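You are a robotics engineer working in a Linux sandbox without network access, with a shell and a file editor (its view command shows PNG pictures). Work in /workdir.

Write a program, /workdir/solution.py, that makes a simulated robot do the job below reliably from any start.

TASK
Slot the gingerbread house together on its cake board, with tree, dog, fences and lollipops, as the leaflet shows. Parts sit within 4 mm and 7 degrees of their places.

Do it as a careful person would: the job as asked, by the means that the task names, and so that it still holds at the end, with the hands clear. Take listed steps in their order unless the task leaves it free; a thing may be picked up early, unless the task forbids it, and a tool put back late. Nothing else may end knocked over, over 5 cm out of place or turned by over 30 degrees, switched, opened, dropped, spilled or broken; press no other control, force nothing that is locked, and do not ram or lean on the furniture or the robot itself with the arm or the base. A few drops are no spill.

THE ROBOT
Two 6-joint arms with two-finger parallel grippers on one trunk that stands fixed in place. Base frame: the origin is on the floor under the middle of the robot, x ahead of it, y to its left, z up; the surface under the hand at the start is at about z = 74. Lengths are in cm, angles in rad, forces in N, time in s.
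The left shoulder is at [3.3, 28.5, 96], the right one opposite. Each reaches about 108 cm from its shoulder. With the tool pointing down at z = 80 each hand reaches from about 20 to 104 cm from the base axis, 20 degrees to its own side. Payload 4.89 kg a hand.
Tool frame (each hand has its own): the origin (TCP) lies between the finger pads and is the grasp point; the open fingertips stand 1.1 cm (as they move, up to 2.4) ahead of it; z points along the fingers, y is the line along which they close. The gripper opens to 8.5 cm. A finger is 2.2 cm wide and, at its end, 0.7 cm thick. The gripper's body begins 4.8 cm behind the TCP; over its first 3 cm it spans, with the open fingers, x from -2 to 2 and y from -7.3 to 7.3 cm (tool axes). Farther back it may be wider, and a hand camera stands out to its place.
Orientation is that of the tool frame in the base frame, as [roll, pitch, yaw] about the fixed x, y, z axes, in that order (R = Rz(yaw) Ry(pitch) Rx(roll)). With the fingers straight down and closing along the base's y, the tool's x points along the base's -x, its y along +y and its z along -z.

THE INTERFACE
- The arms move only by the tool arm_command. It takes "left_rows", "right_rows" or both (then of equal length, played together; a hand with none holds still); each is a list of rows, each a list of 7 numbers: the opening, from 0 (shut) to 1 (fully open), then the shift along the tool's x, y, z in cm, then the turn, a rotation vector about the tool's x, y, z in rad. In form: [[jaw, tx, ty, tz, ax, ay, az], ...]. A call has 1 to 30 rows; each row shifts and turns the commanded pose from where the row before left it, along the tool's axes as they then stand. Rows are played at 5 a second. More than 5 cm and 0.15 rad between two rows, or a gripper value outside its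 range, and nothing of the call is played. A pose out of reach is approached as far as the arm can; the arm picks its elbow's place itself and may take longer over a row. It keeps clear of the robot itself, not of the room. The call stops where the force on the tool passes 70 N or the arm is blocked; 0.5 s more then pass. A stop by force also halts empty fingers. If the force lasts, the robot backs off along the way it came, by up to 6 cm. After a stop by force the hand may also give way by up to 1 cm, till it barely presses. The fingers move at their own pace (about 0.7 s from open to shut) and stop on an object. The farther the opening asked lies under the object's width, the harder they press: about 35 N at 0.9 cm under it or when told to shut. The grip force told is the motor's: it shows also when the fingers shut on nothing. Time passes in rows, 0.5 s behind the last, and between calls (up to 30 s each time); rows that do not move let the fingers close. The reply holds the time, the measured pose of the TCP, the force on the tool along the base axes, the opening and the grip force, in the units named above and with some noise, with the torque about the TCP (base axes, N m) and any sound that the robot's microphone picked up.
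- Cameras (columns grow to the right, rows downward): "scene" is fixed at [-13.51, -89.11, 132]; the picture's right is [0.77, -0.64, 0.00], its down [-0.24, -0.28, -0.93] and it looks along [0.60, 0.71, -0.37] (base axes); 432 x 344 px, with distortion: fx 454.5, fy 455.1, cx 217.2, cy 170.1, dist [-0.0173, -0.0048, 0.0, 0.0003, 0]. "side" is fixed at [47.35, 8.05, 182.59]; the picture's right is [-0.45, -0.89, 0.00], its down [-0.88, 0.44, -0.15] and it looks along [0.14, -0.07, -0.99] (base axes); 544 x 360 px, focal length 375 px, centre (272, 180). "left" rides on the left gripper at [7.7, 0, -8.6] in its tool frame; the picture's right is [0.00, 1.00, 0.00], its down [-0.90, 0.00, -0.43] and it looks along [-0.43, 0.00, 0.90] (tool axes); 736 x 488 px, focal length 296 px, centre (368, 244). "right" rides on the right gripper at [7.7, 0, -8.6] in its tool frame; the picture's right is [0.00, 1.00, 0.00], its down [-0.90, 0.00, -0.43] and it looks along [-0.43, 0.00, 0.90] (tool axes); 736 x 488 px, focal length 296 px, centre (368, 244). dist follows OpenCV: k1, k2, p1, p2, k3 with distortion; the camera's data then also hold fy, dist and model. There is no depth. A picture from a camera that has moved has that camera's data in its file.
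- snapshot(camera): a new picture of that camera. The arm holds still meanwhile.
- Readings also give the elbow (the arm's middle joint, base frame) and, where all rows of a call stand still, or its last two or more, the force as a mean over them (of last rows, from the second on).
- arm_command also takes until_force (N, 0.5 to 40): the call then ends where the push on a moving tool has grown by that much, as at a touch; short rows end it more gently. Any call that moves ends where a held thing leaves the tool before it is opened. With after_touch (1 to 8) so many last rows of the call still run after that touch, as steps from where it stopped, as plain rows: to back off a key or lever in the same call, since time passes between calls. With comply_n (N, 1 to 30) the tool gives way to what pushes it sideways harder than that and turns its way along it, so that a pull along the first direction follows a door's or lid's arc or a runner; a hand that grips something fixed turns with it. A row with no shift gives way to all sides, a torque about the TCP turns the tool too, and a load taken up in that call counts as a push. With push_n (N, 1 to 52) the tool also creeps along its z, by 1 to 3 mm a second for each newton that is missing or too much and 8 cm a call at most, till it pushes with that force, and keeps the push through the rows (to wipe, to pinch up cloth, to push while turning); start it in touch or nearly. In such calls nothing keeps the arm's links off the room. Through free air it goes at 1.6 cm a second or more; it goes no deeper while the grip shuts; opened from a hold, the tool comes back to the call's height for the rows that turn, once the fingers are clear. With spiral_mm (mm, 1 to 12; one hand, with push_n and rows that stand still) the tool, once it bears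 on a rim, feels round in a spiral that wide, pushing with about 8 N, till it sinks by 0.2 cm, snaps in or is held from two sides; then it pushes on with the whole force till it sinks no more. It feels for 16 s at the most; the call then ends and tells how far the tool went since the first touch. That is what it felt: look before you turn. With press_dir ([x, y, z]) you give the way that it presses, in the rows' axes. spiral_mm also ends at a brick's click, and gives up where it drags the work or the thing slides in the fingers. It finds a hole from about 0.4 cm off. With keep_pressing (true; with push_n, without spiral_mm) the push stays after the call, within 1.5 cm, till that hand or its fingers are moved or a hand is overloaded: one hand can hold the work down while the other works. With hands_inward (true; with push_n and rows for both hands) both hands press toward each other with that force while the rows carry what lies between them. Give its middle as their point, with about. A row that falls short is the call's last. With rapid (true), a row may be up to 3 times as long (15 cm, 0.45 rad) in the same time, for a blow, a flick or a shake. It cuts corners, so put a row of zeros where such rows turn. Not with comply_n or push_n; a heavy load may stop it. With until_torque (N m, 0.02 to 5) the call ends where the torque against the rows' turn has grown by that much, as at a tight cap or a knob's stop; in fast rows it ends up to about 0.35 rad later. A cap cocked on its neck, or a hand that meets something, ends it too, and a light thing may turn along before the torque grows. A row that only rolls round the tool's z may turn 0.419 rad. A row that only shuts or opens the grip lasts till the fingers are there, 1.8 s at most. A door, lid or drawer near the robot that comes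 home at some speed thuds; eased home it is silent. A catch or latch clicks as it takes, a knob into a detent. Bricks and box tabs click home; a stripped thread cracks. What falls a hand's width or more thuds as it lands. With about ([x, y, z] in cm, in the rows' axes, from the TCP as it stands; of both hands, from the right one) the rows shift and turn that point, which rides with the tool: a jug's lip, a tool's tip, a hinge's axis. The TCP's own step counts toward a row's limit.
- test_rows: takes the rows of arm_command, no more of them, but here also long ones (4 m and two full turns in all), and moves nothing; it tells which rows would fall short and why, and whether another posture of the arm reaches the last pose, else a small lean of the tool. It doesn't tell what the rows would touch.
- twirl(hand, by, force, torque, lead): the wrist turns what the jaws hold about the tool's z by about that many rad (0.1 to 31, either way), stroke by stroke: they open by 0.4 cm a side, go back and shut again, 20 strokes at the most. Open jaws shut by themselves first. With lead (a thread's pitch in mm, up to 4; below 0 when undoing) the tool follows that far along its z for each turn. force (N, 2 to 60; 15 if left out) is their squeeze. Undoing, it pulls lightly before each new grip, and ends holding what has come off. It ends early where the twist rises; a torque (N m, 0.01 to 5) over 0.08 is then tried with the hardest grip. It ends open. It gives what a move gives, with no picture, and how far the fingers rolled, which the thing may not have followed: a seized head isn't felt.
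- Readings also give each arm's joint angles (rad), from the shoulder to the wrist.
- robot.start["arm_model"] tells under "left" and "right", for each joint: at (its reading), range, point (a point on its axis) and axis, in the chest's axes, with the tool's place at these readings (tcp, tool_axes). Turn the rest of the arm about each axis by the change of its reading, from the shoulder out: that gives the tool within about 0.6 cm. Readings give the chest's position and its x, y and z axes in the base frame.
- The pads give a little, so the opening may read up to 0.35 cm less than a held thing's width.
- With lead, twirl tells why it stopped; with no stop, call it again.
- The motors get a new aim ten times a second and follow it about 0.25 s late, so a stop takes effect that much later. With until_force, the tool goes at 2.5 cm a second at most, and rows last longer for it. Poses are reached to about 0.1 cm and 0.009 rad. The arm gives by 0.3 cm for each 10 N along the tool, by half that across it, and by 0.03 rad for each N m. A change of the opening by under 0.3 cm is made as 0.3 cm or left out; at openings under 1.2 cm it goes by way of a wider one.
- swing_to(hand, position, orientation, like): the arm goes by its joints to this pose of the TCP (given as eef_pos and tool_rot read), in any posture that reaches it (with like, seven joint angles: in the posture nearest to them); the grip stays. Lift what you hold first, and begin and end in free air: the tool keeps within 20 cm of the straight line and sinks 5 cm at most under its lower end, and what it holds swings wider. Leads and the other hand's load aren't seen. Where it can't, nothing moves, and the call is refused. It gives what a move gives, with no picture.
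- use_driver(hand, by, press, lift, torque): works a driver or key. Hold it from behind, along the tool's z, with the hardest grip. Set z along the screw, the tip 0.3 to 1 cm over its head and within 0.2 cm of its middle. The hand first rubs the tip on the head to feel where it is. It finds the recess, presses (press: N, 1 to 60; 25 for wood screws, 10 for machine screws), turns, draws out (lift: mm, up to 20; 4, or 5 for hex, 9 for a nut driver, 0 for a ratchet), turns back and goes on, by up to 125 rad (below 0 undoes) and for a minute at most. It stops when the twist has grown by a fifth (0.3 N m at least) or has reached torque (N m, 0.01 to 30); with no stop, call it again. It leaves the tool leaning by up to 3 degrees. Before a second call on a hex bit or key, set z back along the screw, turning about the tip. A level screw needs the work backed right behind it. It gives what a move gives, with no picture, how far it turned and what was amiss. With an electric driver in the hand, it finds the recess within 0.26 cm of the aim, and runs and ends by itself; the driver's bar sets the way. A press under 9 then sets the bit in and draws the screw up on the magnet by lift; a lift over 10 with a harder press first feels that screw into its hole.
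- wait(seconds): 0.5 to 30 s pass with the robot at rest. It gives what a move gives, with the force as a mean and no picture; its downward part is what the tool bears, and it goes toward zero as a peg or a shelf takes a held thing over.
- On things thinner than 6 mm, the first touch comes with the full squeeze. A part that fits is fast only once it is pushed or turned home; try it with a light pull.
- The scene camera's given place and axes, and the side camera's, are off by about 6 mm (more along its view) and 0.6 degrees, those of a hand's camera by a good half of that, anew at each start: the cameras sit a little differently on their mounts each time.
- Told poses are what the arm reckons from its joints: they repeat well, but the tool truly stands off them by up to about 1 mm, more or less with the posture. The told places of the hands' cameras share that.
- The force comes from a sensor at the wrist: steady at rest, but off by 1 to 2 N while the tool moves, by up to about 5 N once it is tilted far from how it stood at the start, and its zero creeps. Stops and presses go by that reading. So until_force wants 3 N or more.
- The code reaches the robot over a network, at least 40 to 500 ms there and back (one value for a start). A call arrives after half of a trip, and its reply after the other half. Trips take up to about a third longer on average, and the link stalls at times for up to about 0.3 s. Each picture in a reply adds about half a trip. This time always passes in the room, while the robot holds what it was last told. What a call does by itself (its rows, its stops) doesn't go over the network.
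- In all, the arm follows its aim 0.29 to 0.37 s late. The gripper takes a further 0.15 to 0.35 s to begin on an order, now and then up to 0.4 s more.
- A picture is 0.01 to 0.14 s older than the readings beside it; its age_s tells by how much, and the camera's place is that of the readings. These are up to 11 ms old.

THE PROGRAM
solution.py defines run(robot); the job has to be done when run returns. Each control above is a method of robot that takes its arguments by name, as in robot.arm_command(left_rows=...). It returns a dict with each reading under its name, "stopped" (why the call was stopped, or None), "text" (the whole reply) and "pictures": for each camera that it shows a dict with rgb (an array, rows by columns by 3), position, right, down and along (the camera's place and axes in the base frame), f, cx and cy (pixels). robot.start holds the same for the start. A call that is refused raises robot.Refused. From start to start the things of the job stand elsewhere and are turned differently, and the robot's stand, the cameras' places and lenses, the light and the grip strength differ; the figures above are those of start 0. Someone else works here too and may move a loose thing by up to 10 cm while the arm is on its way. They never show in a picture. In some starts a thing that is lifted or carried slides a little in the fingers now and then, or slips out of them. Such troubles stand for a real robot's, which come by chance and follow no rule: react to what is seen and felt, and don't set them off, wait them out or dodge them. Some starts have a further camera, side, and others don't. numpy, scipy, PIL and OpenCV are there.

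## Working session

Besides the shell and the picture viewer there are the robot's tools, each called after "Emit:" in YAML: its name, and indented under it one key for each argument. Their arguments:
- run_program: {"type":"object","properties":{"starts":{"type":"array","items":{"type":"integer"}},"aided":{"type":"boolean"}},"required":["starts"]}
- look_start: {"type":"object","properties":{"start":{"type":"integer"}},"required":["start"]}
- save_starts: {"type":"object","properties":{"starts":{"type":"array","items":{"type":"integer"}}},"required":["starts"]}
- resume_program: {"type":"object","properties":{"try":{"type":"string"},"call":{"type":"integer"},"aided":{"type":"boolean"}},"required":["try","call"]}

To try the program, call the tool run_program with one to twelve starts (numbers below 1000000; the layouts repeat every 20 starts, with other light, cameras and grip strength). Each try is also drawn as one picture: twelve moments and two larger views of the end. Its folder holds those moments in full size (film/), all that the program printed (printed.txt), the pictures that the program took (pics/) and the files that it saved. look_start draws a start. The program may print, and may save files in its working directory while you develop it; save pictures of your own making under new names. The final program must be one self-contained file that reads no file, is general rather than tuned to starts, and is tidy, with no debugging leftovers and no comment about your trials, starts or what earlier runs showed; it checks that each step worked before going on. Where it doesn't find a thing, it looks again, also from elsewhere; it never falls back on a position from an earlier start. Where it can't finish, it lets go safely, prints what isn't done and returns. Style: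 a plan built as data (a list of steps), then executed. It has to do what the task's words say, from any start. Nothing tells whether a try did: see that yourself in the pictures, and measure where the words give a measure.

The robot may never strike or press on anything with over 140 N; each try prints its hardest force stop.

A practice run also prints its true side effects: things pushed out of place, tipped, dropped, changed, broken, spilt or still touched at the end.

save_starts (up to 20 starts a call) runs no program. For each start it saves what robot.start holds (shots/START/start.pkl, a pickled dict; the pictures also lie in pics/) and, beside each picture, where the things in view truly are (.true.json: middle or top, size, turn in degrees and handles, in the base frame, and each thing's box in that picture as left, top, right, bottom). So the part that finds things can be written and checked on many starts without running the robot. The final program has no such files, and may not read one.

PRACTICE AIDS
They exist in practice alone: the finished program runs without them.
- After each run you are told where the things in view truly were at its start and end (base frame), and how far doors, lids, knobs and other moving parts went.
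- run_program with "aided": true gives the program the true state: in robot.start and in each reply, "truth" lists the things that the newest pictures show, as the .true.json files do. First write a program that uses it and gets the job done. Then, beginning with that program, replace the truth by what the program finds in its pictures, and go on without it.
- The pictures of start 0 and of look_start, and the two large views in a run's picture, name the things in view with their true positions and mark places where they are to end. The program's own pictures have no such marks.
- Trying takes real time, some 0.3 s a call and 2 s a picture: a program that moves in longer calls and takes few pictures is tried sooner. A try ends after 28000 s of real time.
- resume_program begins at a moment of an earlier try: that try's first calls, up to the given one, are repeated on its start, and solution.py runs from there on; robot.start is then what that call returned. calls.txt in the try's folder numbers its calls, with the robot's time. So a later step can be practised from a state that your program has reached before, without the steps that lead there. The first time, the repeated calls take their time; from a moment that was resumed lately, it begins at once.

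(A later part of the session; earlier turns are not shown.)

```bash
cd /workdir && cat src/g_planner.py src/e_kit.py src/i_plan.py
```

```text
# ----------------------------------------------------- choosing the grips

HAND_OVER_COST = 5.0
RELAY_COST = 2.0
LIFT = 2.5 * Z
DRAG = 3.0


@dataclass(eq=False)
class Step:
    """A part, its seat on the board, and how far from there and which way it first touches.

    A seat that serves only as a stopover names what it is in.
    """
    part: str
    seat: np.ndarray
    entry: float
    way: tuple = (0, 0, 1)
    stopover: Body = None


@dataclass(eq=False)
class Stance:
    """A hand on a part.  If the part rests at a place, `lift` takes it clear of there."""
    hand: str
    grip: Grip
    cost: float = 0.0
    place: np.ndarray = None
    lift: np.ndarray = None
    crowding: float = None
    opening: float = None

    @property
    def tool(self):
        return self.place @ self.grip.tool


def tightness(room, least):
    """What it costs to work with so little room."""
    return np.inf if room < least else 4 * max(0.6 - room, 0)


def hand_overs(chain):
    return [(a, b) for a, b in zip(chain, chain[1:]) if a.hand != b.hand and len(chain) < 4]


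class Planner:
    """Chooses the hands and grips that take a part from where it is to its seat."""

    def __init__(self, scene):
        self.scene, self.rig = scene, scene.rig
        self.failures, self.drawn = [], []

    def stances(self, grips, places, lift, hands=HANDS):
        """The stances within reach, cheapest first.  Those like one that has failed cost more."""
        options = []
        for grip, place in itertools.product(grips, places):
            tool = place @ grip.tool
            for hand in hands if tool[2, 2] < -0.3 else ():
                strain = self.rig.arms[hand].strain(tool, tool @ BACK, shift(lift) @ tool)
                if strain < np.inf:
                    strain += sum(1.5 for failed in self.failures
                                  if failed.hand == hand and is_near(failed.tool, tool, 3, 0.3))
                    options.append(Stance(hand, grip, grip.cost + strain + 3 * (1 + tool[2, 2]), place, lift))
        return sorted(options, key=lambda stance: stance.cost)

    def crowding(self, part, stance):
        """What it costs that the hand has little room at a stance, on its way there and with the part lifted."""
        if stance.place is not None and stance.crowding is None:
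            grip, tool, options = stance.grip, stance.tool, []
            for opening, cost in ((grip.opening, 0), (grip.pinch.width + 0.6, 1.0)):
                sweep = [(between(tool, tool @ BACK, share), opening) for share in (0, 0.4, 1)]
                sweep += [(shift(share * stance.lift) @ tool, grip.pinch.width) for share in (0, 0.4, 1)]
                room = 0.6
                for place, width in sweep:
                    room = min(room, self.rig.hand_room(place, gripper(width), (), [part], 0.6)) if room > 0 else room
                fits = room > 0 and clearance(gripper(opening), grip.tool, part.solid, np.eye(4), 0.3) > 0.05
                options.append((cost + tightness(room, 0.04) if fits else np.inf, opening))
                if options[0][0] < 1 or room < -0.35:
                    break
            stance.crowding, stance.opening = min(options)
            if stance.crowding < np.inf and not self.rig.has_room(stance.hand, tool):
                stance.crowding = np.inf
        return stance.crowding or 0.0

    def way_out(self, part):
        """The least lift that takes a part at rest clear of what is around it."""
        up = part.pose[:3, 2] if part.pose[2, 2] > 0.75 and part.kind is not STICK_KIND else Z
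        for height in (2.5, 4, 6, 9):
            lifted = shift(height * up) @ part.pose
            if all(clearance(part.solid, lifted, body.solid, body.pose, 0.6) > 0.5
                   for body in self.rig.bodies if body.hand is None and body is not part):
                return height * up
        return 4 * up

    def holder(self, step):
        return step.stopover or self.scene.board

    def way_in(self, step):
        return self.holder(step).pose[:3, :3] @ step.way

    def stopovers(self, part, step):
        """Seats in which a part can stand until it is taken up in another grip."""
        if part.hand is None and part.pose[2, 2] > 0.95:
            return []
        if part.kind.slight:
            return [replace(step, seat=step.seat @ turn(yaw * DEG * Z), stopover=self.scene.board) for yaw in (90, 50, -50)]
        return [Step(part.name, part.slot, RACK_DEPTH, stopover=part.rack)] if self.scene.knows(part.rack) else []

    def course(self, part, step):
        """The step, or a stopover on the way to it, and the stances for that.  A slight part is seldom handed over."""
        fallback = step, None
        for goal in [step] + self.stopovers(part, step):
            _, chain = self.chain(part, goal)
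            if chain and not (part.kind.slight and hand_overs(chain)):
                return goal, chain
            if chain and not fallback[1]:
                fallback = goal, chain
        return fallback

    def chain(self, part, step):
        """The cost and the stances of the best way from where a part is to its seat.

        Of two or three stances, the part is handed over where the hand changes.
        Of four, it is laid on the table at the second and taken up at the third.
        """
        grips = part.kind.grips
        if part.hand:
            starts, grips = [Stance(part.hand, part.grip)], [part.grip] + grips
        else:
            starts = self.stances(grips, [part.pose], self.way_out(part))
        seats = [self.holder(step).pose @ step.seat @ twist for twist in part.kind.alike]
        ends = self.stances([grip for grip in grips if grip.firm], seats, (step.entry + 1) * self.way_in(step))
        chains = [(a, b) for a in starts for b in ends if a.hand == b.hand and a.grip is b.grip]
        best = self.cheapest(part, chains, (np.inf, None))
        if best[0] > HAND_OVER_COST + min((a.cost for a in starts), default=0) + min((b.cost for b in ends), default=0):
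            ends = [b for b in ends if b.grip is not part.grip]
            if part.kind.loose:
                best = self.cheapest(part, self.relays(part, starts, ends), best)
            if best[1] is None or not part.kind.loose:
                ends = self.roomy(part, ends, 40)
                starts = self.roomy(part, starts, 3200 // max(len(ends), 1))
                best = self.cheapest(part, [(a, b) for a in starts for b in ends if a.hand != b.hand], best)
            if best[1] is None:
                middles = [grip for grip in part.kind.grips if grip.firm][::len(part.kind.grips) // 100 + 1]
                best = self.cheapest(part, [(a, Stance(other(a.hand), grip, grip.cost), b) for a in starts[:8]
                                            for b in ends[:8] if a.hand == b.hand for grip in middles], best)
        return best

    def roomy(self, part, stances, count):
        """The cheapest stances that have room, so many for each hand."""
        chosen = []
        for stance in stances:
            if sum(s.hand == stance.hand for s in chosen) < count and self.crowding(part, stance) < np.inf:
                chosen.append(stance)
        return chosen

    def cheapest(self, part, chains, best):
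        def least_cost(chain):
            return (sum(stance.cost for stance in chain) + HAND_OVER_COST * len(hand_overs(chain))
                    + RELAY_COST * (len(chain) == 4))

        for chain in sorted(chains, key=least_cost):
            cost = least_cost(chain)
            if cost >= best[0]:
                break
            for stance in chain:
                cost += self.crowding(part, stance) if cost < best[0] else 0
            for a, b in hand_overs(chain):
                cost += grips_clash(a.grip, b.grip) if cost < best[0] else 0
            if cost < best[0] and all(self.meeting(part, a, b) is not None for a, b in hand_overs(chain)):
                best = cost, chain
        return best

    def relays(self, part, starts, ends):
        """Chains that lay the part on a bare spot of the table and take it up again in another grip."""
        def few(stances, up):
            bottom = (part.solid.outline @ up).min()
            return self.roomy(part, [s for s in stances if s.grip.tool[:3, 2] @ up < -0.3 and
                                     (carry(s.grip.tool, gripper(s.grip.pinch.width).skin) @ up).min() > bottom], 10)

        def legs(stances, place):
            pairs = [(a, b) for a in stances for b in self.stances([a.grip], [place], LIFT, [a.hand])]
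            return sorted(pairs, key=lambda pair: pair[0].cost + (pair[0].crowding or 0) + pair[1].cost)[:3]

        spots, chains = self.open_spots(part, 8), []
        for up in sorted(part.kind.lying, key=lambda up: -up @ self.rig.where(part)[2, :3])[:2]:
            firsts, lasts = few(starts, up), few(ends, up)
            for (point, risk), yaw in itertools.product(spots, YAWS[::3]):
                lying = yaw @ inverse(axes(X if abs(up[1]) > 0.5 else Y, up))
                place = arranged(part.solid, lying[None], point * (1, 1, 0))[0]
                takes = legs(lasts, place)
                if takes and self.rig.hand_room(shift(LIFT) @ place, part.solid, (), [part], 1.6) > 1.5:
                    chains += [(a, replace(down, cost=down.cost + risk), taken, b)
                               for a, down in legs(firsts, place) for b, taken in takes]
        return chains

    def meeting(self, part, giver, taker):
        """A pose of the part at which one hand can take it from the other, low over bare table if it may be."""
        rig, grips = self.rig, {giver.hand: giver.grip, taker.hand: taker.grip}
        left, right = (grips[hand].tool for hand in HANDS)
        middle = axes(right[:3, 2] - left[:3, 2], -(left + right)[:3, 2], (left + right)[:3, 3] / 2)
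        options = []
        for (point, risk), height, yaw, lean in itertools.product(self.open_spots(part, 12), (10, 15, 21, 27),
                                                                  (0, 25, -25), (0, -25)):
            place = shift(point + height * Z) @ turn(yaw * DEG * Z) @ turn(lean * DEG * Y) @ inverse(middle)
            strains = [rig.arms[hand].strain(place @ grip.tool, place @ grip.tool @ BACK) for hand, grip in grips.items()]
            options.append((risk + 0.1 * height + sum(strains), place))
        for cost, place in sorted(options, key=lambda option: option[0])[:60]:
            if cost == np.inf:
                break
            postures = {hand: rig.arms[hand].posture(place @ grip.tool) for hand, grip in grips.items()}
            if rig.links_room("left", postures["left"], postures["right"])[0] > ROOM and all(
                    rig.arm_room(hand, postures[hand]) > 2
                    and rig.hand_room(place @ grip.tool, gripper(grip.opening), [(part.solid, inverse(grip.tool))],
                                      [part], ROOM + 0.5) > ROOM + 0.4 for hand, grip in grips.items()):
                return place
        return None

    def drag(self, part):
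        """A way not tried yet to draw a lying part into the open: the hand, its pose on top of the part and the shift.

        A part that has come to rest on its edge is drawn across it, so that it falls flat.
        A lollipop whose head is out of reach is drawn along by its stem.
        """
        rig, fingers = self.rig, gripper(0)
        heights = carry(part.pose, part.solid.outline)[:, 2]
        if np.ptp(heights) > 4 or heights.min() > TABLE + BOARD_TOP + 1:
            return None

        def room(way):
            return min(clearance(part.solid, shift(way + 0.3 * Z) @ part.pose, body.solid, body.pose)
                       for body in rig.bodies if body.hand is None and body is not part)

        ways = [DRAG * heading(angle) for angle in range(0, 360, 20)]
        ways = [way for way in ways if room(way / 3) > min(room(0 * way), 1) - 0.1 and self.scene.inland(part.middle + way) > 5]
        ways.sort(key=lambda way: 0.1 * np.linalg.norm((part.middle + way)[:2] - (52, 0))
                  - room(way) - 0.3 * abs(way @ part.pose[:3, 1]))
        top = carry(part.pose, part.solid.shown[0].filling.mean(0))
        touches = [(top + ahead * unit(way), way, lean) for way in ways[:6] for ahead, lean in ((0, 0), (0.6, 0), (0.6, 20))]
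        touches += [(carry(part.pose, up * Z), -DRAG * unit(part.pose[:3, 2] * (1, 1, 0)), lean)
                    for up in (1.5, 0.6) for lean in (0, 20) if part.kind.slight]
        for (point, way, lean), yaw in itertools.product(touches, YAWS[::3]):
            if any(np.linalg.norm(point - was) < 0.3 and way @ went > 0.9 * DRAG ** 2 for was, went in self.drawn):
                continue
            tool = shift(point + 8 * Z) @ turn(lean * DEG * unit(np.cross(Z, way))) @ yaw @ DOWN
            tool = shift(-(carry(tool, fingertip(0) * Z) - tool[:3, 3]) * (1, 1, 0)) @ tool
            for _ in range(6):
                tool = shift(-clearance(fingers, tool, part.solid, part.pose) * Z) @ tool
            sweep = [shift(share * way - 0.2 * Z) @ tool for share in (0, 0.5, 1)] + [tool @ BACK]
            if all(rig.hand_room(place, fingers, (), [part], 0.3) > 0.12 for place in sweep):
                for hand in sorted(HANDS, key=lambda hand: rig.arms[hand].strain(*sweep)):
                    if rig.arms[hand].strain(*sweep) < 1.5 and rig.has_room(hand, tool):
                        self.drawn.append((point, way))
                        return hand, tool, way
        return None

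    def showplace(self, part, stance):
        """A pose of the hand, leaning as at the stance, that holds a part over bare table for the other hand to see."""
        rig, options = self.rig, []
        for (point, risk), height, yaw in itertools.product(self.open_spots(part, 12), (11, 16, 22), range(-90, 91, 30)):
            tool = shift(point + height * Z) @ turn(yaw * DEG * Z) @ pose(stance.tool[:3, :3])
            cost = risk + 0.1 * height + abs(yaw) / 90 + abs(point[1]) / 20 + rig.arms[stance.hand].strain(tool)
            if cost < np.inf:
                options.append((cost, tool))
        for _, tool in sorted(options, key=lambda option: option[0]):
            if (rig.hand_room(tool, gripper(stance.opening), rig.load(stance.hand), (), ROOM + 0.5) > ROOM + 0.4
                    and rig.has_room(stance.hand, tool)):
                return tool
        return shift(stance.lift) @ stance.tool

    def open_spots(self, part, count):
        """Points of the table, well apart, each with a measure of how near it is to other things or to the edge."""
        points = np.array([(x, y, TABLE) for x in range(36, 91, 3) for y in range(-45, 46, 3)], float)
        room = np.min([body.solid.distance(carry(inverse(body.pose), points + 0.5 * Z), 12).clip(0, 12)
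                       for body in self.rig.bodies if body.hand is None and body is not part], 0)
        risks = 0.2 * (12 - room) + 0.4 * np.array([max(10 - self.scene.inland(point), 0) for point in points])
        spots = []
        for k in np.argsort(risks + 0.03 * np.linalg.norm(points[:, :2] - (52, 0), axis=1)):
            if len(spots) < count and all(np.linalg.norm(points[k] - point) > 7 for point, _ in spots):
                spots.append((points[k], risks[k]))
        return spots


@functools.lru_cache(None)
def grips_clash(first, second):
    """What it costs to have one hand at each of two grips of a part."""
    if not -0.8 < first.tool[:3, 2] @ second.tool[:3, 2] < 0.6:
        return np.inf
    return tightness(min(clearance(gripper(first.opening), first.tool @ a, gripper(second.opening), second.tool @ b, 0.7)
                         for a, b in ((np.eye(4), np.eye(4)), (BACK, np.eye(4)), (np.eye(4), BACK))), 0.25)


# ---------------------------------------------------- the parts and grips

HALF_TURN = turn(np.pi * Z)
BACK = shift(0, 0, -4.5)


@dataclass
class Pinch:
    """A width between the pads, how far under it the fingers are ordered and the force that this should give.

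    The parts are soft and keep a dent, so the fingers are never told to shut on them.
    The pads touch in a "face", along a "line" that runs with the part's y, or at a "point",
    and they squash the part to a share of its size.
    """
    width: float
    under: float
    force: float
    touch: str
    squash: float = 1.0


FACES = Pinch(THICK, 0.08, 3.6, "face")
KNOB = Pinch(2.0, 0.18, 3.4, "point", 0.96)
ROD = Pinch(1.4, 0.11, 2.2, "line", 0.98)
RIM = Pinch(3.0, 0.112, 2.0, "line", 0.99)


@dataclass(eq=False)
class Grip:
    """A way to hold a part: the tool's pose in the part's frame.  A firm grip will do to set the part in."""
    tool: np.ndarray
    pinch: Pinch
    cost: float
    firm: bool

    @property
    def opening(self):
        return min(self.pinch.width + 1.2, FULL_OPENING)

    def play(self):
        """The doubt of the held part's pose: it can slide along the pads and turn between them."""
        frame = self.tool @ shift(0, 0, 1.3)
        if self.pinch.touch == "line":
            frame = axes(frame[:3, 1], Y, frame[:3, 3])
        rocking, rolling = {"face": (0.01, 0.01), "line": (0.015, 0.1), "point": (0.1, 0.1)}[self.pinch.touch]
        return doubt((0.4, 0.04, 0.4, rocking, 0.12, rolling), frame)


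def leaning(tilts):
    """Each tilt to either side, with the hand camera on either side."""
    return itertools.product(sorted({*tilts, *np.negative(tilts)}), (np.eye(4), HALF_TURN))


def pad_grips(centre, approach, cost, tilts=(0, 12, 19, 26, 38), closing=Y, pinch=FACES):
    """Grips with the ends of the pads round this centre."""
    back = shift(0, 0, 1.05 - fingertip(pinch.width))
    return [Grip(axes(closing, approach, centre) @ turn(tilt * DEG * Y) @ back @ flip,
                 pinch, cost + (tilt / 30) ** 2, True) for tilt, flip in leaning(tilts)]


def tip_grips(deepest, approach, closing, pinch, cost, tilts=(0, 15, 30), firm=True, easy_tilt=25):
    """Grips with the fingertips on a low thing; however they lean, they go no deeper than this point."""
    grips = []
    for tilt, flip in leaning(tilts):
        inset = 0.5 - abs(tilt) / (90 if pinch is RIM else 200)
        grips.append(Grip(axes(closing, approach, deepest) @ shift(0, 0, -inset * np.sin(abs(tilt) * DEG))
                          @ turn(tilt * DEG * Y) @ shift((1.1 - inset) * np.sign(tilt), 0, -fingertip(pinch.width))
                          @ flip, pinch, cost + (tilt / easy_tilt) ** 2, firm))
    return grips


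def edge_grips(x, z, angle, width, cost=0.0):
    """Grips across two edges of a plate that lies on either face."""
    closing, pinch = np.cos(angle * DEG) * X + np.sin(angle * DEG) * Z, Pinch(width, 0.1, 2.0, "line")
    return [grip for side in (1, -1)
            for grip in tip_grips((x, side * 0.22, z), side * Y, closing, pinch, 1.5 + cost, (0, 15), False)]


def plate_grips(*spots):
    """Grips from the top at the first spot (x, z), and at a cost at the others and their mirror images."""
    (x, z), *others = spots
    return pad_grips((x, 0, z), -Z, 0) + [grip for x, z in others for side in (1, -1)
                                           for grip in pad_grips((side * x, 0, z), -Z, 0.7)]


def side_grips(x, z):
    return [grip for side in (1, -1) for grip in pad_grips((side * x, 0, z), -side * X, 2.5, (0, 25))]


def heading(angle):
    return np.cos(angle * DEG) * X + np.sin(angle * DEG) * Y


@dataclass(eq=False)
class Kind:
    """A shape of part: its grips, the turns that leave it the same and the axes that may be up when it lies.

    A loose part comes lying on the table.  `twists` are turns of it that pictures hardly tell apart.
    A slight part bears only a very light grip and shows badly against the board.
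    """
    solid: Solid
    grips: list
    alike: tuple = (np.eye(4), HALF_TURN)
    lying: tuple = (Y, -Y)
    twists: tuple = (np.eye(4),)
    loose: bool = False
    slight: bool = False


GABLE_KIND = Kind(GABLE, plate_grips((0, 10.95), (2.0, 9.6)) + side_grips(5.6, 3.5)
                  + edge_grips(4.22, 11.55, -35, 1.2) + edge_grips(-4.22, 11.55, 35, 1.2))
WALL_KIND = Kind(WALL, plate_grips((0, 5.55), (0.7, 5.55), (1.8, 5.55), (3.8, 5.6)) + side_grips(4.4, 5.0)
                 + edge_grips(0, 3.5, 90, 7.0) + edge_grips(2.1, 3.5, 90, 7.0, 0.5) + edge_grips(-2.1, 3.5, 90, 7.0, 0.5))
FORKED_KIND = Kind(FORKED_HALF, plate_grips((0, 5.45), (1.2, 4.0)) + side_grips(1.7, 2.6) + edge_grips(0, 1.2, 0, 6.4))
POINTED_KIND = Kind(POINTED_HALF, plate_grips((0, 8.2), (1.8, 4.0)) + side_grips(1.9, 2.0) + edge_grips(0, 0.4, 0, 6.4))
DOG_KIND = Kind(DOG, plate_grips((-0.3, 3.5), (1.3, 3.6)) + side_grips(1.5, 3.4) + edge_grips(0, 0.9, 0, 5.6)
                + edge_grips(0.45, 2.2, 90, 4.4, 0.5), alike=(np.eye(4),))
FENCE_KIND = Kind(FENCE, plate_grips((0, 2.95), (1.6, 3.0)) + side_grips(1.7, 2.8) + edge_grips(0, 1.4, 0, 5.6)
                  + edge_grips(0, 2.25, 90, 4.5, 0.5))
ROOF_KIND = Kind(ROOF, [grip for angle in range(0, 180, 30) for grip in tip_grips(
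    (0, 0, THICK + 0.2), -Z, heading(90 + angle), KNOB, 0.8 * abs(np.cos(angle * DEG)), (0, 15, 30, 45))]
    + [grip for x, y in ((3.2, 0), (-3.2, 0), (0, 5.6), (0, -5.6))
       for grip in pad_grips((x, y, THICK / 2), -unit(np.array([x, y, 0])), 4.0, (0, 30), Z)],
    lying=(Z,), loose=True)
ROLLS = [turn(angle * DEG * Y) for angle in range(0, 360, 30)]
STICK_KIND = Kind(STICK, [grip for y in (0, 2, -2, 3.8, -3.8) for roll in ROLLS
                          for grip in tip_grips(y * Y + 0.42 * roll[:3, 2], roll[:3, 2], roll[:3, 0], ROD, abs(y) / 4)],
                  alike=tuple(flip @ roll for flip in (np.eye(4), HALF_TURN) for roll in ROLLS),
                  lying=tuple(roll[:3, 2] for roll in ROLLS), loose=True)


def lollipop_kind(tone):
    """A lollipop is held across its head, and the hand leans so that it can set upright what it took lying.

    One that lies close against something is taken almost along its stem, with the pads set aside to miss that.
    """
    head, grips = LOLLIPOP_HEAD * Z, []
    for angle in (0, 20, -20, 40, -40):
        across, _, up = turn(angle * DEG * Y)[:3, :3].T
        grips += pad_grips(head + 0.2 * up, -up, abs(angle) / 40, (0, 20, 40), across, RIM)
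        for side in (Y, -Y):
            grips += tip_grips(head + 0.37 * side, side, across, RIM, abs(angle) / 40, (0, 25, 36, 45, 54), True, 60)
    for (angle, aside), sense, side in itertools.product(((54, 0.55), (61, 0.72), (68, 0.88)), (1, -1), (Y, -Y)):
        across, _, up = turn(sense * angle * DEG * Y)[:3, :3].T
        grips += tip_grips(head + 0.37 * side + aside * up, side, across, RIM, 3 * aside, (0,), False)
    twists = tuple(turn(angle * DEG * Z) for angle in (0, 30, -30, 90))
    return Kind(lollipop(tone), grips, twists=twists, loose=True, slight=True)


@dataclass(eq=False)
class Part(Body):
    """A part of the kit: packed in a rack or loose at first, then in a grip, at last in its seat on the board."""
    kind: Kind = None
    rack: Body = None
    slot: np.ndarray = None
    packed: bool = False
    grip: Grip = None
    step: "Step" = None
    misses: int = 0

    def take(self, hand, grip):
        self.hand, self.grip, self.packed = hand, grip, False
        self.pose, self.squash = inverse(grip.tool), grip.pinch.squash

    def bite(self):
        """How far within the pads' edges a lollipop's head is held."""
        x, _, z = carry(self.pose, LOLLIPOP_HEAD * Z + np.outer(np.linspace(-0.3, 0.3, 5), Y)).T
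        return np.minimum(1.1 - np.abs(x), fingertip(self.grip.pinch.width) - z).max()

    def leave(self, place):
        self.hand, self.grip, self.pose, self.squash = None, None, place, 1.0


def new_kit():
    """The two racks and all the parts, as the kit comes packed."""
    house, garden = Body(HOUSE_RACK, None, "house rack"), Body(GARDEN_RACK, None, "garden rack")
    contents = [("door gable", GABLE_KIND, house, 0, 2.5), ("window gable", GABLE_KIND, house, 0, 7.5),
                ("wall", WALL_KIND, house, 0, -2.5), ("wall", WALL_KIND, house, 0, -7.5),
                ("forked tree half", FORKED_KIND, garden, -3.9, 4), ("pointed tree half", POINTED_KIND, garden, 3.9, 4),
                ("dog", DOG_KIND, garden, 0, 0), ("fence", FENCE_KIND, garden, -3.9, -4),
                ("fence", FENCE_KIND, garden, 3.9, -4)]
    loose = [("roof panel", ROOF_KIND), ("roof panel", ROOF_KIND), ("red lollipop", lollipop_kind("red")),
             ("yellow lollipop", lollipop_kind("yellow")), ("peppermint stick", STICK_KIND)]
    return [garden, house], (
        [Part(kind.solid, None, name, None, kind, rack, shift(x, y, -RACK_DEPTH), True)
         for name, kind, rack, x, y in contents]
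        + [Part(kind.solid, None, name, None, kind) for name, kind in loose])


# --------------------------------------------------------------- the plan

def standing(x, y, depth=SLOT_DEPTH, yaw=0):
    return shift(x, y, -depth) @ turn(yaw * DEG * Z)


def roof_step(side):
    seat = shift(HOUSE_X + side * 3.61, HOUSE_Y, 10.675 - SLOT_DEPTH) @ turn(side * PITCH * Y)
    return Step("roof panel", seat, 1.3, tuple(seat[:3, 2]))


HOUSE_Y = (FRONT_Y + BACK_Y) / 2
PLAN = [
    Step("door gable", standing(HOUSE_X, FRONT_Y), SLOT_DEPTH),
    Step("window gable", standing(HOUSE_X, BACK_Y), SLOT_DEPTH),
    Step("wall", standing(HOUSE_X + 5.6, HOUSE_Y, 0, 90), 8.3),
    Step("wall", standing(HOUSE_X - 5.6, HOUSE_Y, 0, 90), 8.3),
    roof_step(1),
    roof_step(-1),
    Step("peppermint stick", shift(HOUSE_X, HOUSE_Y, 14.11 - SLOT_DEPTH), 0.8),
    Step("forked tree half", standing(-10.5, 5.2), SLOT_DEPTH),
    Step("pointed tree half", standing(-10.5, 5.2, 0, 90), 7.0),
    Step("dog", standing(-7.5, -2.2), SLOT_DEPTH),
    Step("fence", standing(-5.0, -8.2), SLOT_DEPTH),
    Step("fence", standing(-11.8, -8.2), SLOT_DEPTH),
    Step("red lollipop", standing(*BOARD_HOLES[0]), SLOT_DEPTH),
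    Step("yellow lollipop", standing(*BOARD_HOLES[1]), SLOT_DEPTH),
]


def run(robot):
    builder = Builder(robot, PLAN)
    try:
        builder.build()
    except (Trouble, robot.Refused) as trouble:
        print(f"Stopping: {trouble}")
    builder.finish()
    undone = [step.part for step in builder.undone()]
    print("Not done: " + ", ".join(undone) if undone else "The gingerbread house is finished.")
```

```bash
cd /workdir && cat src/f_scene.py
```

```text
# --------------------------------------------------------- finding things

OVERVIEWS = [((98, 16), 56, 48), ((88, 26), 44, 70), ((68, 24), 44, 82), ((52, 26), 42, 88)]
SECOND_OVERVIEWS = [((92, 38), 48, 58), ((80, 4), 46, 62), ((66, 42), 40, 75), ((56, 8), 40, 80)]
SURROUNDINGS = Solid([Prism([circle(0, 0, 12)], 0, 0.1, "table"), Prism([circle(0, 0, 22, 4)], 0, 0.1)], 4)
ARM_PLAY = doubt((0.07, 0.07, 0.07, 0.001, 0.001, 0.001))
IN_HOLE = doubt((0.02, 0.02, 0.2, 0.06, 0.06, 0.06), shift(SLOT_DEPTH / 2 * Z))
GOOD_SHARE = 0.55


class Scene:
    """Finds the things on the table and keeps their poses up to date."""

    def __init__(self, rig):
        self.rig = rig
        self.board, self.leaflet = Body(BOARD, None, "cake board"), Body(LEAFLET, None, "leaflet")
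        self.racks, self.parts = new_kit()
        self.table = None
        self.random = np.random.default_rng(0)

    def knows(self, body):
        return body in self.rig.bodies

    def note(self, body):
        self.rig.bodies += [] if self.knows(body) else [body]

    def forget(self, body):
        self.rig.bodies = [known for known in self.rig.bodies if known is not body]

    def inland(self, point):
        """How far a point is from the table's edge, seen from above."""
        return cv2.pointPolygonTest(self.table, (float(point[0]), float(point[1])), True)

    def riders(self, body):
        """The parts that stand in a rack or on the board."""
        return [part for part in self.parts if (part.packed and part.rack is body) or (body is self.board and part.step)]

    def put(self, body, place, before=None):
        """Gives a body a new pose; its riders go along."""
        before = body.pose if before is None else before
        for part in self.riders(body):
            part.pose = place @ (part.slot if part.pose is None else inverse(before) @ part.pose)
        body.pose = place

    # taking pictures

    def overview(self, stations, scatter=0.0):
        """Pictures of the whole table from high up, the hands mirroring each other to within so many cm."""
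        rig, views = self.rig, []
        for ((x, y), distance, dip), (hand, side) in itertools.product(stations, zip(HANDS, (1, -1))):
            with contextlib.suppress(Trouble):
                if not rig.held(hand):
                    target = np.array([x, side * y, TABLE]) + self.random.uniform(-scatter, scatter, 3) * (1, 1, 0)
                    rig.travel(hand, rig.viewpoint(hand, target, distance, 0, dip * DEG), FULL_OPENING)
                    views.append(rig.view(hand))
        return views

    def look_at(self, body, hands=HANDS, earlier=(), also=None):
        """A picture of a body from where much of it shows and the earlier ones weren't taken; None if there is none."""
        rig, place = self.rig, self.rig.where(body)
        prism = body.solid.shown[0]
        middle = carry(place, body.solid.middle)
        target = middle if also is None else (middle + also) / 2
        options, angles = [], np.arange(0, 360, 24) + self.random.uniform(0, 24)
        for hand, farther, angle, dip, roll in itertools.product([hand for hand in hands if not rig.held(hand)],
                                                                 (0, 6, 14), angles, (30, 50, 70), (0, np.pi)):
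            distance = 17 + 0.45 * body.solid.radius + farther
            tool = rig.viewpoint(hand, target, distance, angle * DEG, dip * DEG, roll)
            along = unit(target - carry(tool, rig.nominal[hand][:3, 3]))
            novelty = np.prod([min(1, 0.05 + np.linalg.norm(unit(target - view.camera[:3, 3]) - along)) for view in earlier])
            worth = novelty * np.sqrt(prism.seen_area(along @ place[:3, :3])) / distance / (1 + rig.arms[hand].strain(tool))
            if worth > 0 and tool[2, 3] > rig.floor + 3:
                options.append((worth, hand, tool))
        points, ranked = carry(place, body.solid.skin[::len(body.solid.skin) // 40 + 1]), []
        for worth, hand, tool in sorted(options, key=lambda option: -option[0]):
            if len(ranked) >= 5 and worth < sorted(option[0] for option in ranked)[-2]:
                break
            if rig.is_clear(hand, rig.arms[hand].posture(tool), gripper(FULL_OPENING, filled=True)):
                view = rig.view_from(hand, tool, FULL_OPENING)
                run, _ = view.cast(points - view.camera[:3, 3], [b for b in rig.bodies if b is not body] + view.grippers())
                ranked.append((worth * np.mean((run > 0.97) & view.framed(view.project(points))) ** 2, hand, tool))
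        for _, hand, tool in sorted(ranked, key=lambda option: -option[0])[:5]:
            path = rig.route(hand, tool, FULL_OPENING)
            if path and rig.follow(hand, path, tool, FULL_OPENING):
                return rig.view(hand)
        return None

    def looks_at(self, body, count, hands=HANDS, also=None):
        views = []
        for _ in range(count):
            views += filter(None, [self.look_at(body, hands, views, also)])
        return views

    # fitting

    def adjust(self, views, body, size, reaches=(6, 3, 2)):
        """Fits a body at rest that may be off by about this many cm, and returns the match."""
        before, angle = body.pose, min(size / body.solid.radius * 1.5, 0.3)
        sizes = (size, size, 0.05, 0.002, 0.002, angle)
        if isinstance(body, Part):
            sizes = (size, size, 0.01, angle, angle, angle) if body.packed else (size, size, size, angle, angle, angle)
        weights = IN_HOLE if isinstance(body, Part) and body.kind.slight and body.step else body.level_doubt(*sizes)
        match = fit(views, {body: weights}, self.rig.bodies, reaches, {view: ARM_PLAY for view in views})
        self.put(body, body.pose, before)
        return match[body]

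    def trial(self, views, body, size):
        """The match and the pose that `adjust` would come to; the noted pose stays."""
        before = body.pose
        match, place = self.adjust(views, body, size), body.pose
        self.put(body, before)
        return match, place

    def floor_under(self, point):
        """The height of the board, the rack or the table under a point."""
        for body in filter(self.knows, [self.board] + self.racks):
            if (np.abs(carry(inverse(body.pose), point)[:2]) < body.solid.outline[:, :2].max(0)).all():
                return body.pose[2, 3]
        return TABLE

    def lay_flat(self, views, part, match):
        """Takes a part to lie flat on what is under it if the views bear that out as well as its fitted pose."""
        if part.kind is STICK_KIND:
            along = part.pose[:3, 1]
            part.pose = axes(along, Z - along[2] * along, part.pose[:3, 3])
        fitted = part.pose
        ups = [up for up in part.kind.lying if up @ fitted[2, :3] > (0.985 if part.kind is STICK_KIND else 0.75)]
        floor = self.floor_under(carry(fitted, part.solid.shown[0].filling.mean(0)))
        for up in ups:
            tipped = fitted[:3, :3] @ up
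            flat = about(part.middle, unit(np.cross(tipped, Z)) * np.arccos(min(tipped[2], 1))) @ fitted
            drop = floor - carry(flat, part.solid.outline)[:, 2].min()
            if abs(drop) < 0.8:
                part.pose = shift(drop * Z) @ flat
                weights = {part: part.level_doubt(0.3, 0.3, 0.02, 0.002, 0.002, 0.1)}
                found = fit(views, weights, self.rig.bodies, (4, 2), {view: ARM_PLAY for view in views})[part]
                if found.share > match.share - 0.07:
                    return found
                part.pose = fitted
        return match

    def choose(self, views, body, guesses, size):
        """Fits the body from each guess and keeps the best; tells whether that is good enough."""
        results, before = [], body.pose
        for guess in guesses:
            self.put(body, guess)
            for view in views:
                view.error = np.eye(4)
            match = self.adjust(views, body, size, (10, 6, 3, 2) if size > 0.5 else (6, 3, 2))
            if isinstance(body, Part):
                match = self.lay_flat(views, body, match)
            matches = [match] + [self.trial(views, part, 0.4)[0] for part in self.riders(body)]
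            worth = sum(m.found * m.share for m in matches) * (match.share > GOOD_SHARE)
            sunk = isinstance(body, Part) and not body.packed and not self.has_place(body, body.pose)
            results.append((worth * (0.4 if sunk else 1), body.pose))
        worth, best = max(results, key=lambda result: result[0], default=(0, None))
        if worth > 12:
            self.put(body, best)
            self.note(body)
        elif before is not None:
            self.put(body, before)
        elif isinstance(body, Part):
            body.pose = None
        return worth > 12

    def candidates(self, views, solid, level):
        clues = [Clues(view, self.rig.bodies, {prism.tone for prism in solid.shown}) for view in views]
        return search(clues, solid, self.table, level) if views else []

    def spun(self, part, guesses):
        """Further guesses for a lying lollipop whose stem may not have shown: on the white board or behind something."""
        for guess in guesses if part.kind.slight else ():
            head = carry(guess, LOLLIPOP_HEAD * Z)
            floor = self.floor_under(head)
            if head[2] < floor + 2 and (floor == self.board.pose[2, 3] or not self.has_place(part, guess)):
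                poses = shift(*head[:2], floor + 0.5) @ YAWS @ turn(np.pi / 2 * X) @ shift(-LOLLIPOP_HEAD * Z)
                return [place for place in poses if self.has_place(part, place)]
        return []

    def has_place(self, part, place):
        """Whether a part could be at this pose without sinking into other things."""
        return all(clearance(part.solid, place, body.solid, body.pose, 0.1) > -0.3
                   for body in self.rig.bodies if body.hand is None and body is not part)

    def find_part(self, views, part):
        """Looks for a part in its slot of the rack, then anywhere."""
        self.forget(part)
        packed, part.packed = part.packed, True
        if self.knows(part.rack):
            slots = [part.rack.pose @ part.slot @ flip for flip in (np.eye(4), HALF_TURN)[:3 - len(part.kind.alike)]]
            if self.choose(views, part, slots, 0.4):
                return True
        part.packed = False
        guesses = self.candidates(views, part.solid, False)
        found = self.choose(views, part, guesses + self.spun(part, guesses), 0.6)
        part.packed = packed and not found
        return found

    def find_holder(self, views, body):
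        """Searches the views for a rack or the board, with what stands in it."""
        riders = self.riders(body)
        for thing in [body] + riders:
            self.forget(thing)
        places = [part.slot if body is not self.board else part.step.seat for part in riders]
        loads = [prism.moved(place[:3, 3]) for part, place in zip(riders, places) if place[0, 0] > 0.99
                 for prism in part.solid.shown]
        guesses = self.candidates(views, Solid(body.solid.prisms + loads, 2), True)[:3]
        self.rig.bodies += riders
        for guess in guesses:
            if self.choose(views, body, [guess, guess @ HALF_TURN], 1.0):
                return True
        for part in riders:
            self.forget(part)
        return False

    def tell_gables_apart(self, views):
        """The door gable has a red sweet under its peak where the window gable has none."""
        def redness(gable):
            spots = np.array([(x, side * THICK / 2, 9.6 + z) for side in (1, -1) for x in (-0.2, 0.2) for z in (-0.2, 0.2)])
            seen = []
            for view in views:
                points = carry(gable.pose, spots)
                run, _ = view.cast(points - view.camera[:3, 3], self.rig.bodies + view.grippers())
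                pixels = view.project(points)
                seen += list(likeness(sample(view.shade, pixels[None]), "red")[0, (run > 0.99) & view.framed(pixels)])
            return np.mean(seen) if seen else np.nan

        door, window = ([part for part in self.parts if part.name == name][0] for name in ("door gable", "window gable"))
        if self.knows(door) and self.knows(window) and redness(window) > redness(door) + 0.2:
            door.name, window.name = window.name, door.name

    # the first survey

    def survey(self):
        """Finds the table, the board and the leaflet, measures how the cameras sit, then finds the rest."""
        rig = self.rig
        views = [rig.view(hand, rig.robot.start["pictures"][hand]) for hand in HANDS]
        for hand in HANDS:
            rig.line(hand, shift(max(106 - rig.aim[hand][2, 3], 0) * Z) @ rig.aim[hand])
        with rig.keeping_high():
            for stations in (OVERVIEWS, SECOND_OVERVIEWS):
                views += self.overview(stations)
                if self.find_board(views):
                    break
            else:
                raise Trouble("the cake board wasn't found")
            self.find_leaflet(views)
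            self.calibrate(views)
        for rack in self.racks:
            self.find_holder(views, rack)
        for part in self.parts:
            self.find_part(views, part)
        self.tell_gables_apart(views)

    def find_board(self, views):
        """Fits the board together with the cameras' places, which are only roughly known so far."""
        mounts, results = self.rig.mounts, []
        for hand in HANDS:
            mounts[hand].balance([view.rgb for view in views if view.hand == hand])
        self.table = table_outline(views)
        for guess in self.candidates(views, BOARD, True)[:2] if self.table is not None else ():
            for flip in (np.eye(4), HALF_TURN):
                self.board.pose = guess @ flip
                match = self.fit_cameras(views, (16, 12, 8, 4, 2))
                results.append((match.share, self.board.pose, [mounts[hand].pose for hand in HANDS]))
                for hand in HANDS:
                    mounts[hand].pose = self.rig.nominal[hand]
        best = max(results, key=lambda result: result[0], default=[0])
        if best[0] > GOOD_SHARE:
            _, self.board.pose, (mounts["left"].pose, mounts["right"].pose) = best
            self.note(self.board)
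        return self.knows(self.board)

    def find_leaflet(self, views):
        """Fits the sheet's edges; its stand, which is white as well, may have drawn the guesses back."""
        sheet, results = Body(SHEET, None), []
        for guess, forward in itertools.product(self.candidates(views, SHEET, True)[:3], (0, -3, -6, 3)):
            sheet.pose = guess @ shift(forward * X)
            weights = {sheet: sheet.level_doubt(3, 3, 0.05, 0.002, 0.002, 0.1)}
            results.append((fit(views, weights, [self.board], (24, 16, 8, 4, 2))[sheet].found, sheet.pose))
        if results:
            self.leaflet.pose = max(results, key=lambda result: result[0])[1]
            self.note(self.leaflet)

    def fit_cameras(self, views, reaches, loose_views=None):
        mounts = {mount: doubt((0.4, 0.4, 0.4, 0.008, 0.008, 0.008)) for mount in self.rig.mounts.values()}
        weights = {self.board: doubt((1, 1, 0.03, 0.001, 0.001, 0.05))}
        return fit(views, weights, [], reaches, loose_views, mounts)[self.board]

    def calibrate(self, views):
        """Adds views of the board from all round and fits the cameras' places to them."""
        for hand in HANDS:
            self.rig.park(other(hand))
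            views += self.looks_at(self.board, 5, [hand])
        self.fit_cameras(views, (8, 4, 2))
        for mount in self.rig.mounts.values():
            mount.margin = 0.15
        self.fit_cameras(views, (3, 2), {view: doubt((0.04, 0.04, 0.04, 0.0005, 0.0005, 0.0005)) for view in views})

    # keeping track

    def hunt(self, body):
        """Searches for a thing that isn't where it was: round that place first, then over the whole table."""
        rig, views = self.rig, []
        near = None if body.pose is None else Body(SURROUNDINGS, shift(*body.middle[:2], TABLE + 3))
        with rig.keeping_high():
            for stations in (None, OVERVIEWS, SECOND_OVERVIEWS)[near is None:]:
                views += self.overview(stations, 4) if stations else self.looks_at(near, 4)
                for holder in [self.board] + self.racks:
                    if holder is body or not self.knows(holder) or self.has_moved(views, holder):
                        self.find_holder(views, holder)
                if self.find_part(views, body) if isinstance(body, Part) else self.knows(body):
                    return
        raise Trouble(f"the {body.name} wasn't found")

    def has_moved(self, views, body, by=0.4):
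        """Whether the views show that a body at rest isn't where it was; its noted pose stays."""
        match, place = self.trial(views, body, 0.3)
        moved = np.linalg.norm(carry(place, body.solid.middle) - body.middle) > by
        return match.expected >= 20 and (moved or match.share < 0.4)

    def locate(self, part):
        """Measures the pose of a part at rest from close by."""
        for _ in range(3):
            if self.knows(part):
                views = self.looks_at(part, 2)
                if part.packed and self.knows(part.rack) and not self.has_moved(views, part.rack):
                    self.adjust(views, part.rack, 0.2)
                guesses = [part.pose @ twist for twist in part.kind.twists] + self.spun(part, [part.pose])
                if self.choose(views, part, guesses, 0.5):
                    return
            self.hunt(part)
        raise Trouble(f"the {part.name} can't be made out")

    def sighted(self, view, part):
        """Where a part is to the hand that is about to grip it, by that hand's own view."""
        before, place = part.pose, self.rig.where(part)
        sizes = (0.1, 0.1, 0.1, 0.01, 0.01, 0.01) if part.hand else (0.12, 0.12, 0.02, 0.005, 0.005, 0.015)
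        level = inverse(place) @ shift(carry(place, part.solid.middle))
        if fit([view], {part: doubt(sizes, level)}, self.rig.bodies, (8, 4, 2))[part].share > 0.5:
            place = self.rig.where(part)
        part.pose = before
        return place

    def shows(self, view, part):
        """Whether a held part shows where it is taken to be: by its colour or, as a glare may hide that, by its edges."""
        prism, before = part.solid.shown[0], part.pose
        points = carry(view.where(part), prism.filling)
        pixels = view.project(points)
        run, _ = view.cast(points - view.camera[:3, 3], view.grippers())
        seen = likeness(sample(view.shade, pixels[None]), prism.tone)[0, (run > 0.97) & view.framed(pixels)]
        match = fit([view], {part: part.grip.play()}, self.rig.bodies, (8, 4, 2))[part]
        part.pose = before
        return len(seen) == 0 or seen.mean() > 0.2 or match.share > GOOD_SHARE

    def gauge(self, views, part):
        """Measures how a part sits in the fingers."""
        before, results = part.pose, []
        down = unit(-self.rig.tool(part.hand)[2, :3] * (1, 0, 1))
        for slip in SLIPS + [shift(run * down) for run in (1.6, 2.3, 3.0)]:
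            part.pose = slip @ before
            match = fit(views, {part: part.grip.play()}, self.rig.bodies, (12, 8, 4, 2))[part]
            results.append((match.found * match.share * (1 if results else 1.3), match.share, part.pose))
            if max(results, key=lambda result: result[0])[1] > (0.65 if len(results) == 1 else 0.75):
                break
        _, share, part.pose = max(results, key=lambda result: result[0])
        if share < 0.4:
            part.pose = before
            raise Unseen(f"the {part.name} can't be made out in the fingers")
        part.grip = replace(part.grip, tool=inverse(part.pose))

    def line_up(self, views, part, holder):
        """Measures a held part and the board or rack under it together, so that they are right to each other."""
        before = holder.pose
        free = {part: part.grip.play() * (36 if part.kind.slight else 1), holder: doubt((0.2, 0.2, 0.1, 0.001, 0.001, 0.02))}
        fit(views, free, self.rig.bodies, (6, 3, 2), {view: ARM_PLAY / 4 for view in views if view.hand != part.hand})
        self.put(holder, holder.pose, before)
        part.grip = replace(part.grip, tool=inverse(part.pose))


SLIPS = [shift(x, 0, z) @ about(1.3 * Z, angle * DEG * Y) for angle in (0, 12, -12, 26, -26)
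         for x, z in ((0, 0), (0, 0.9), (0, -0.9), (0.9, 0), (-0.9, 0))]


class Unseen(Trouble):
    """A held part doesn't show as it should."""


class Moved(Trouble):
    """A thing isn't where it was."""

    def __init__(self, body):
        super().__init__(f"the {body.name} isn't where it was")
        self.body = body
```

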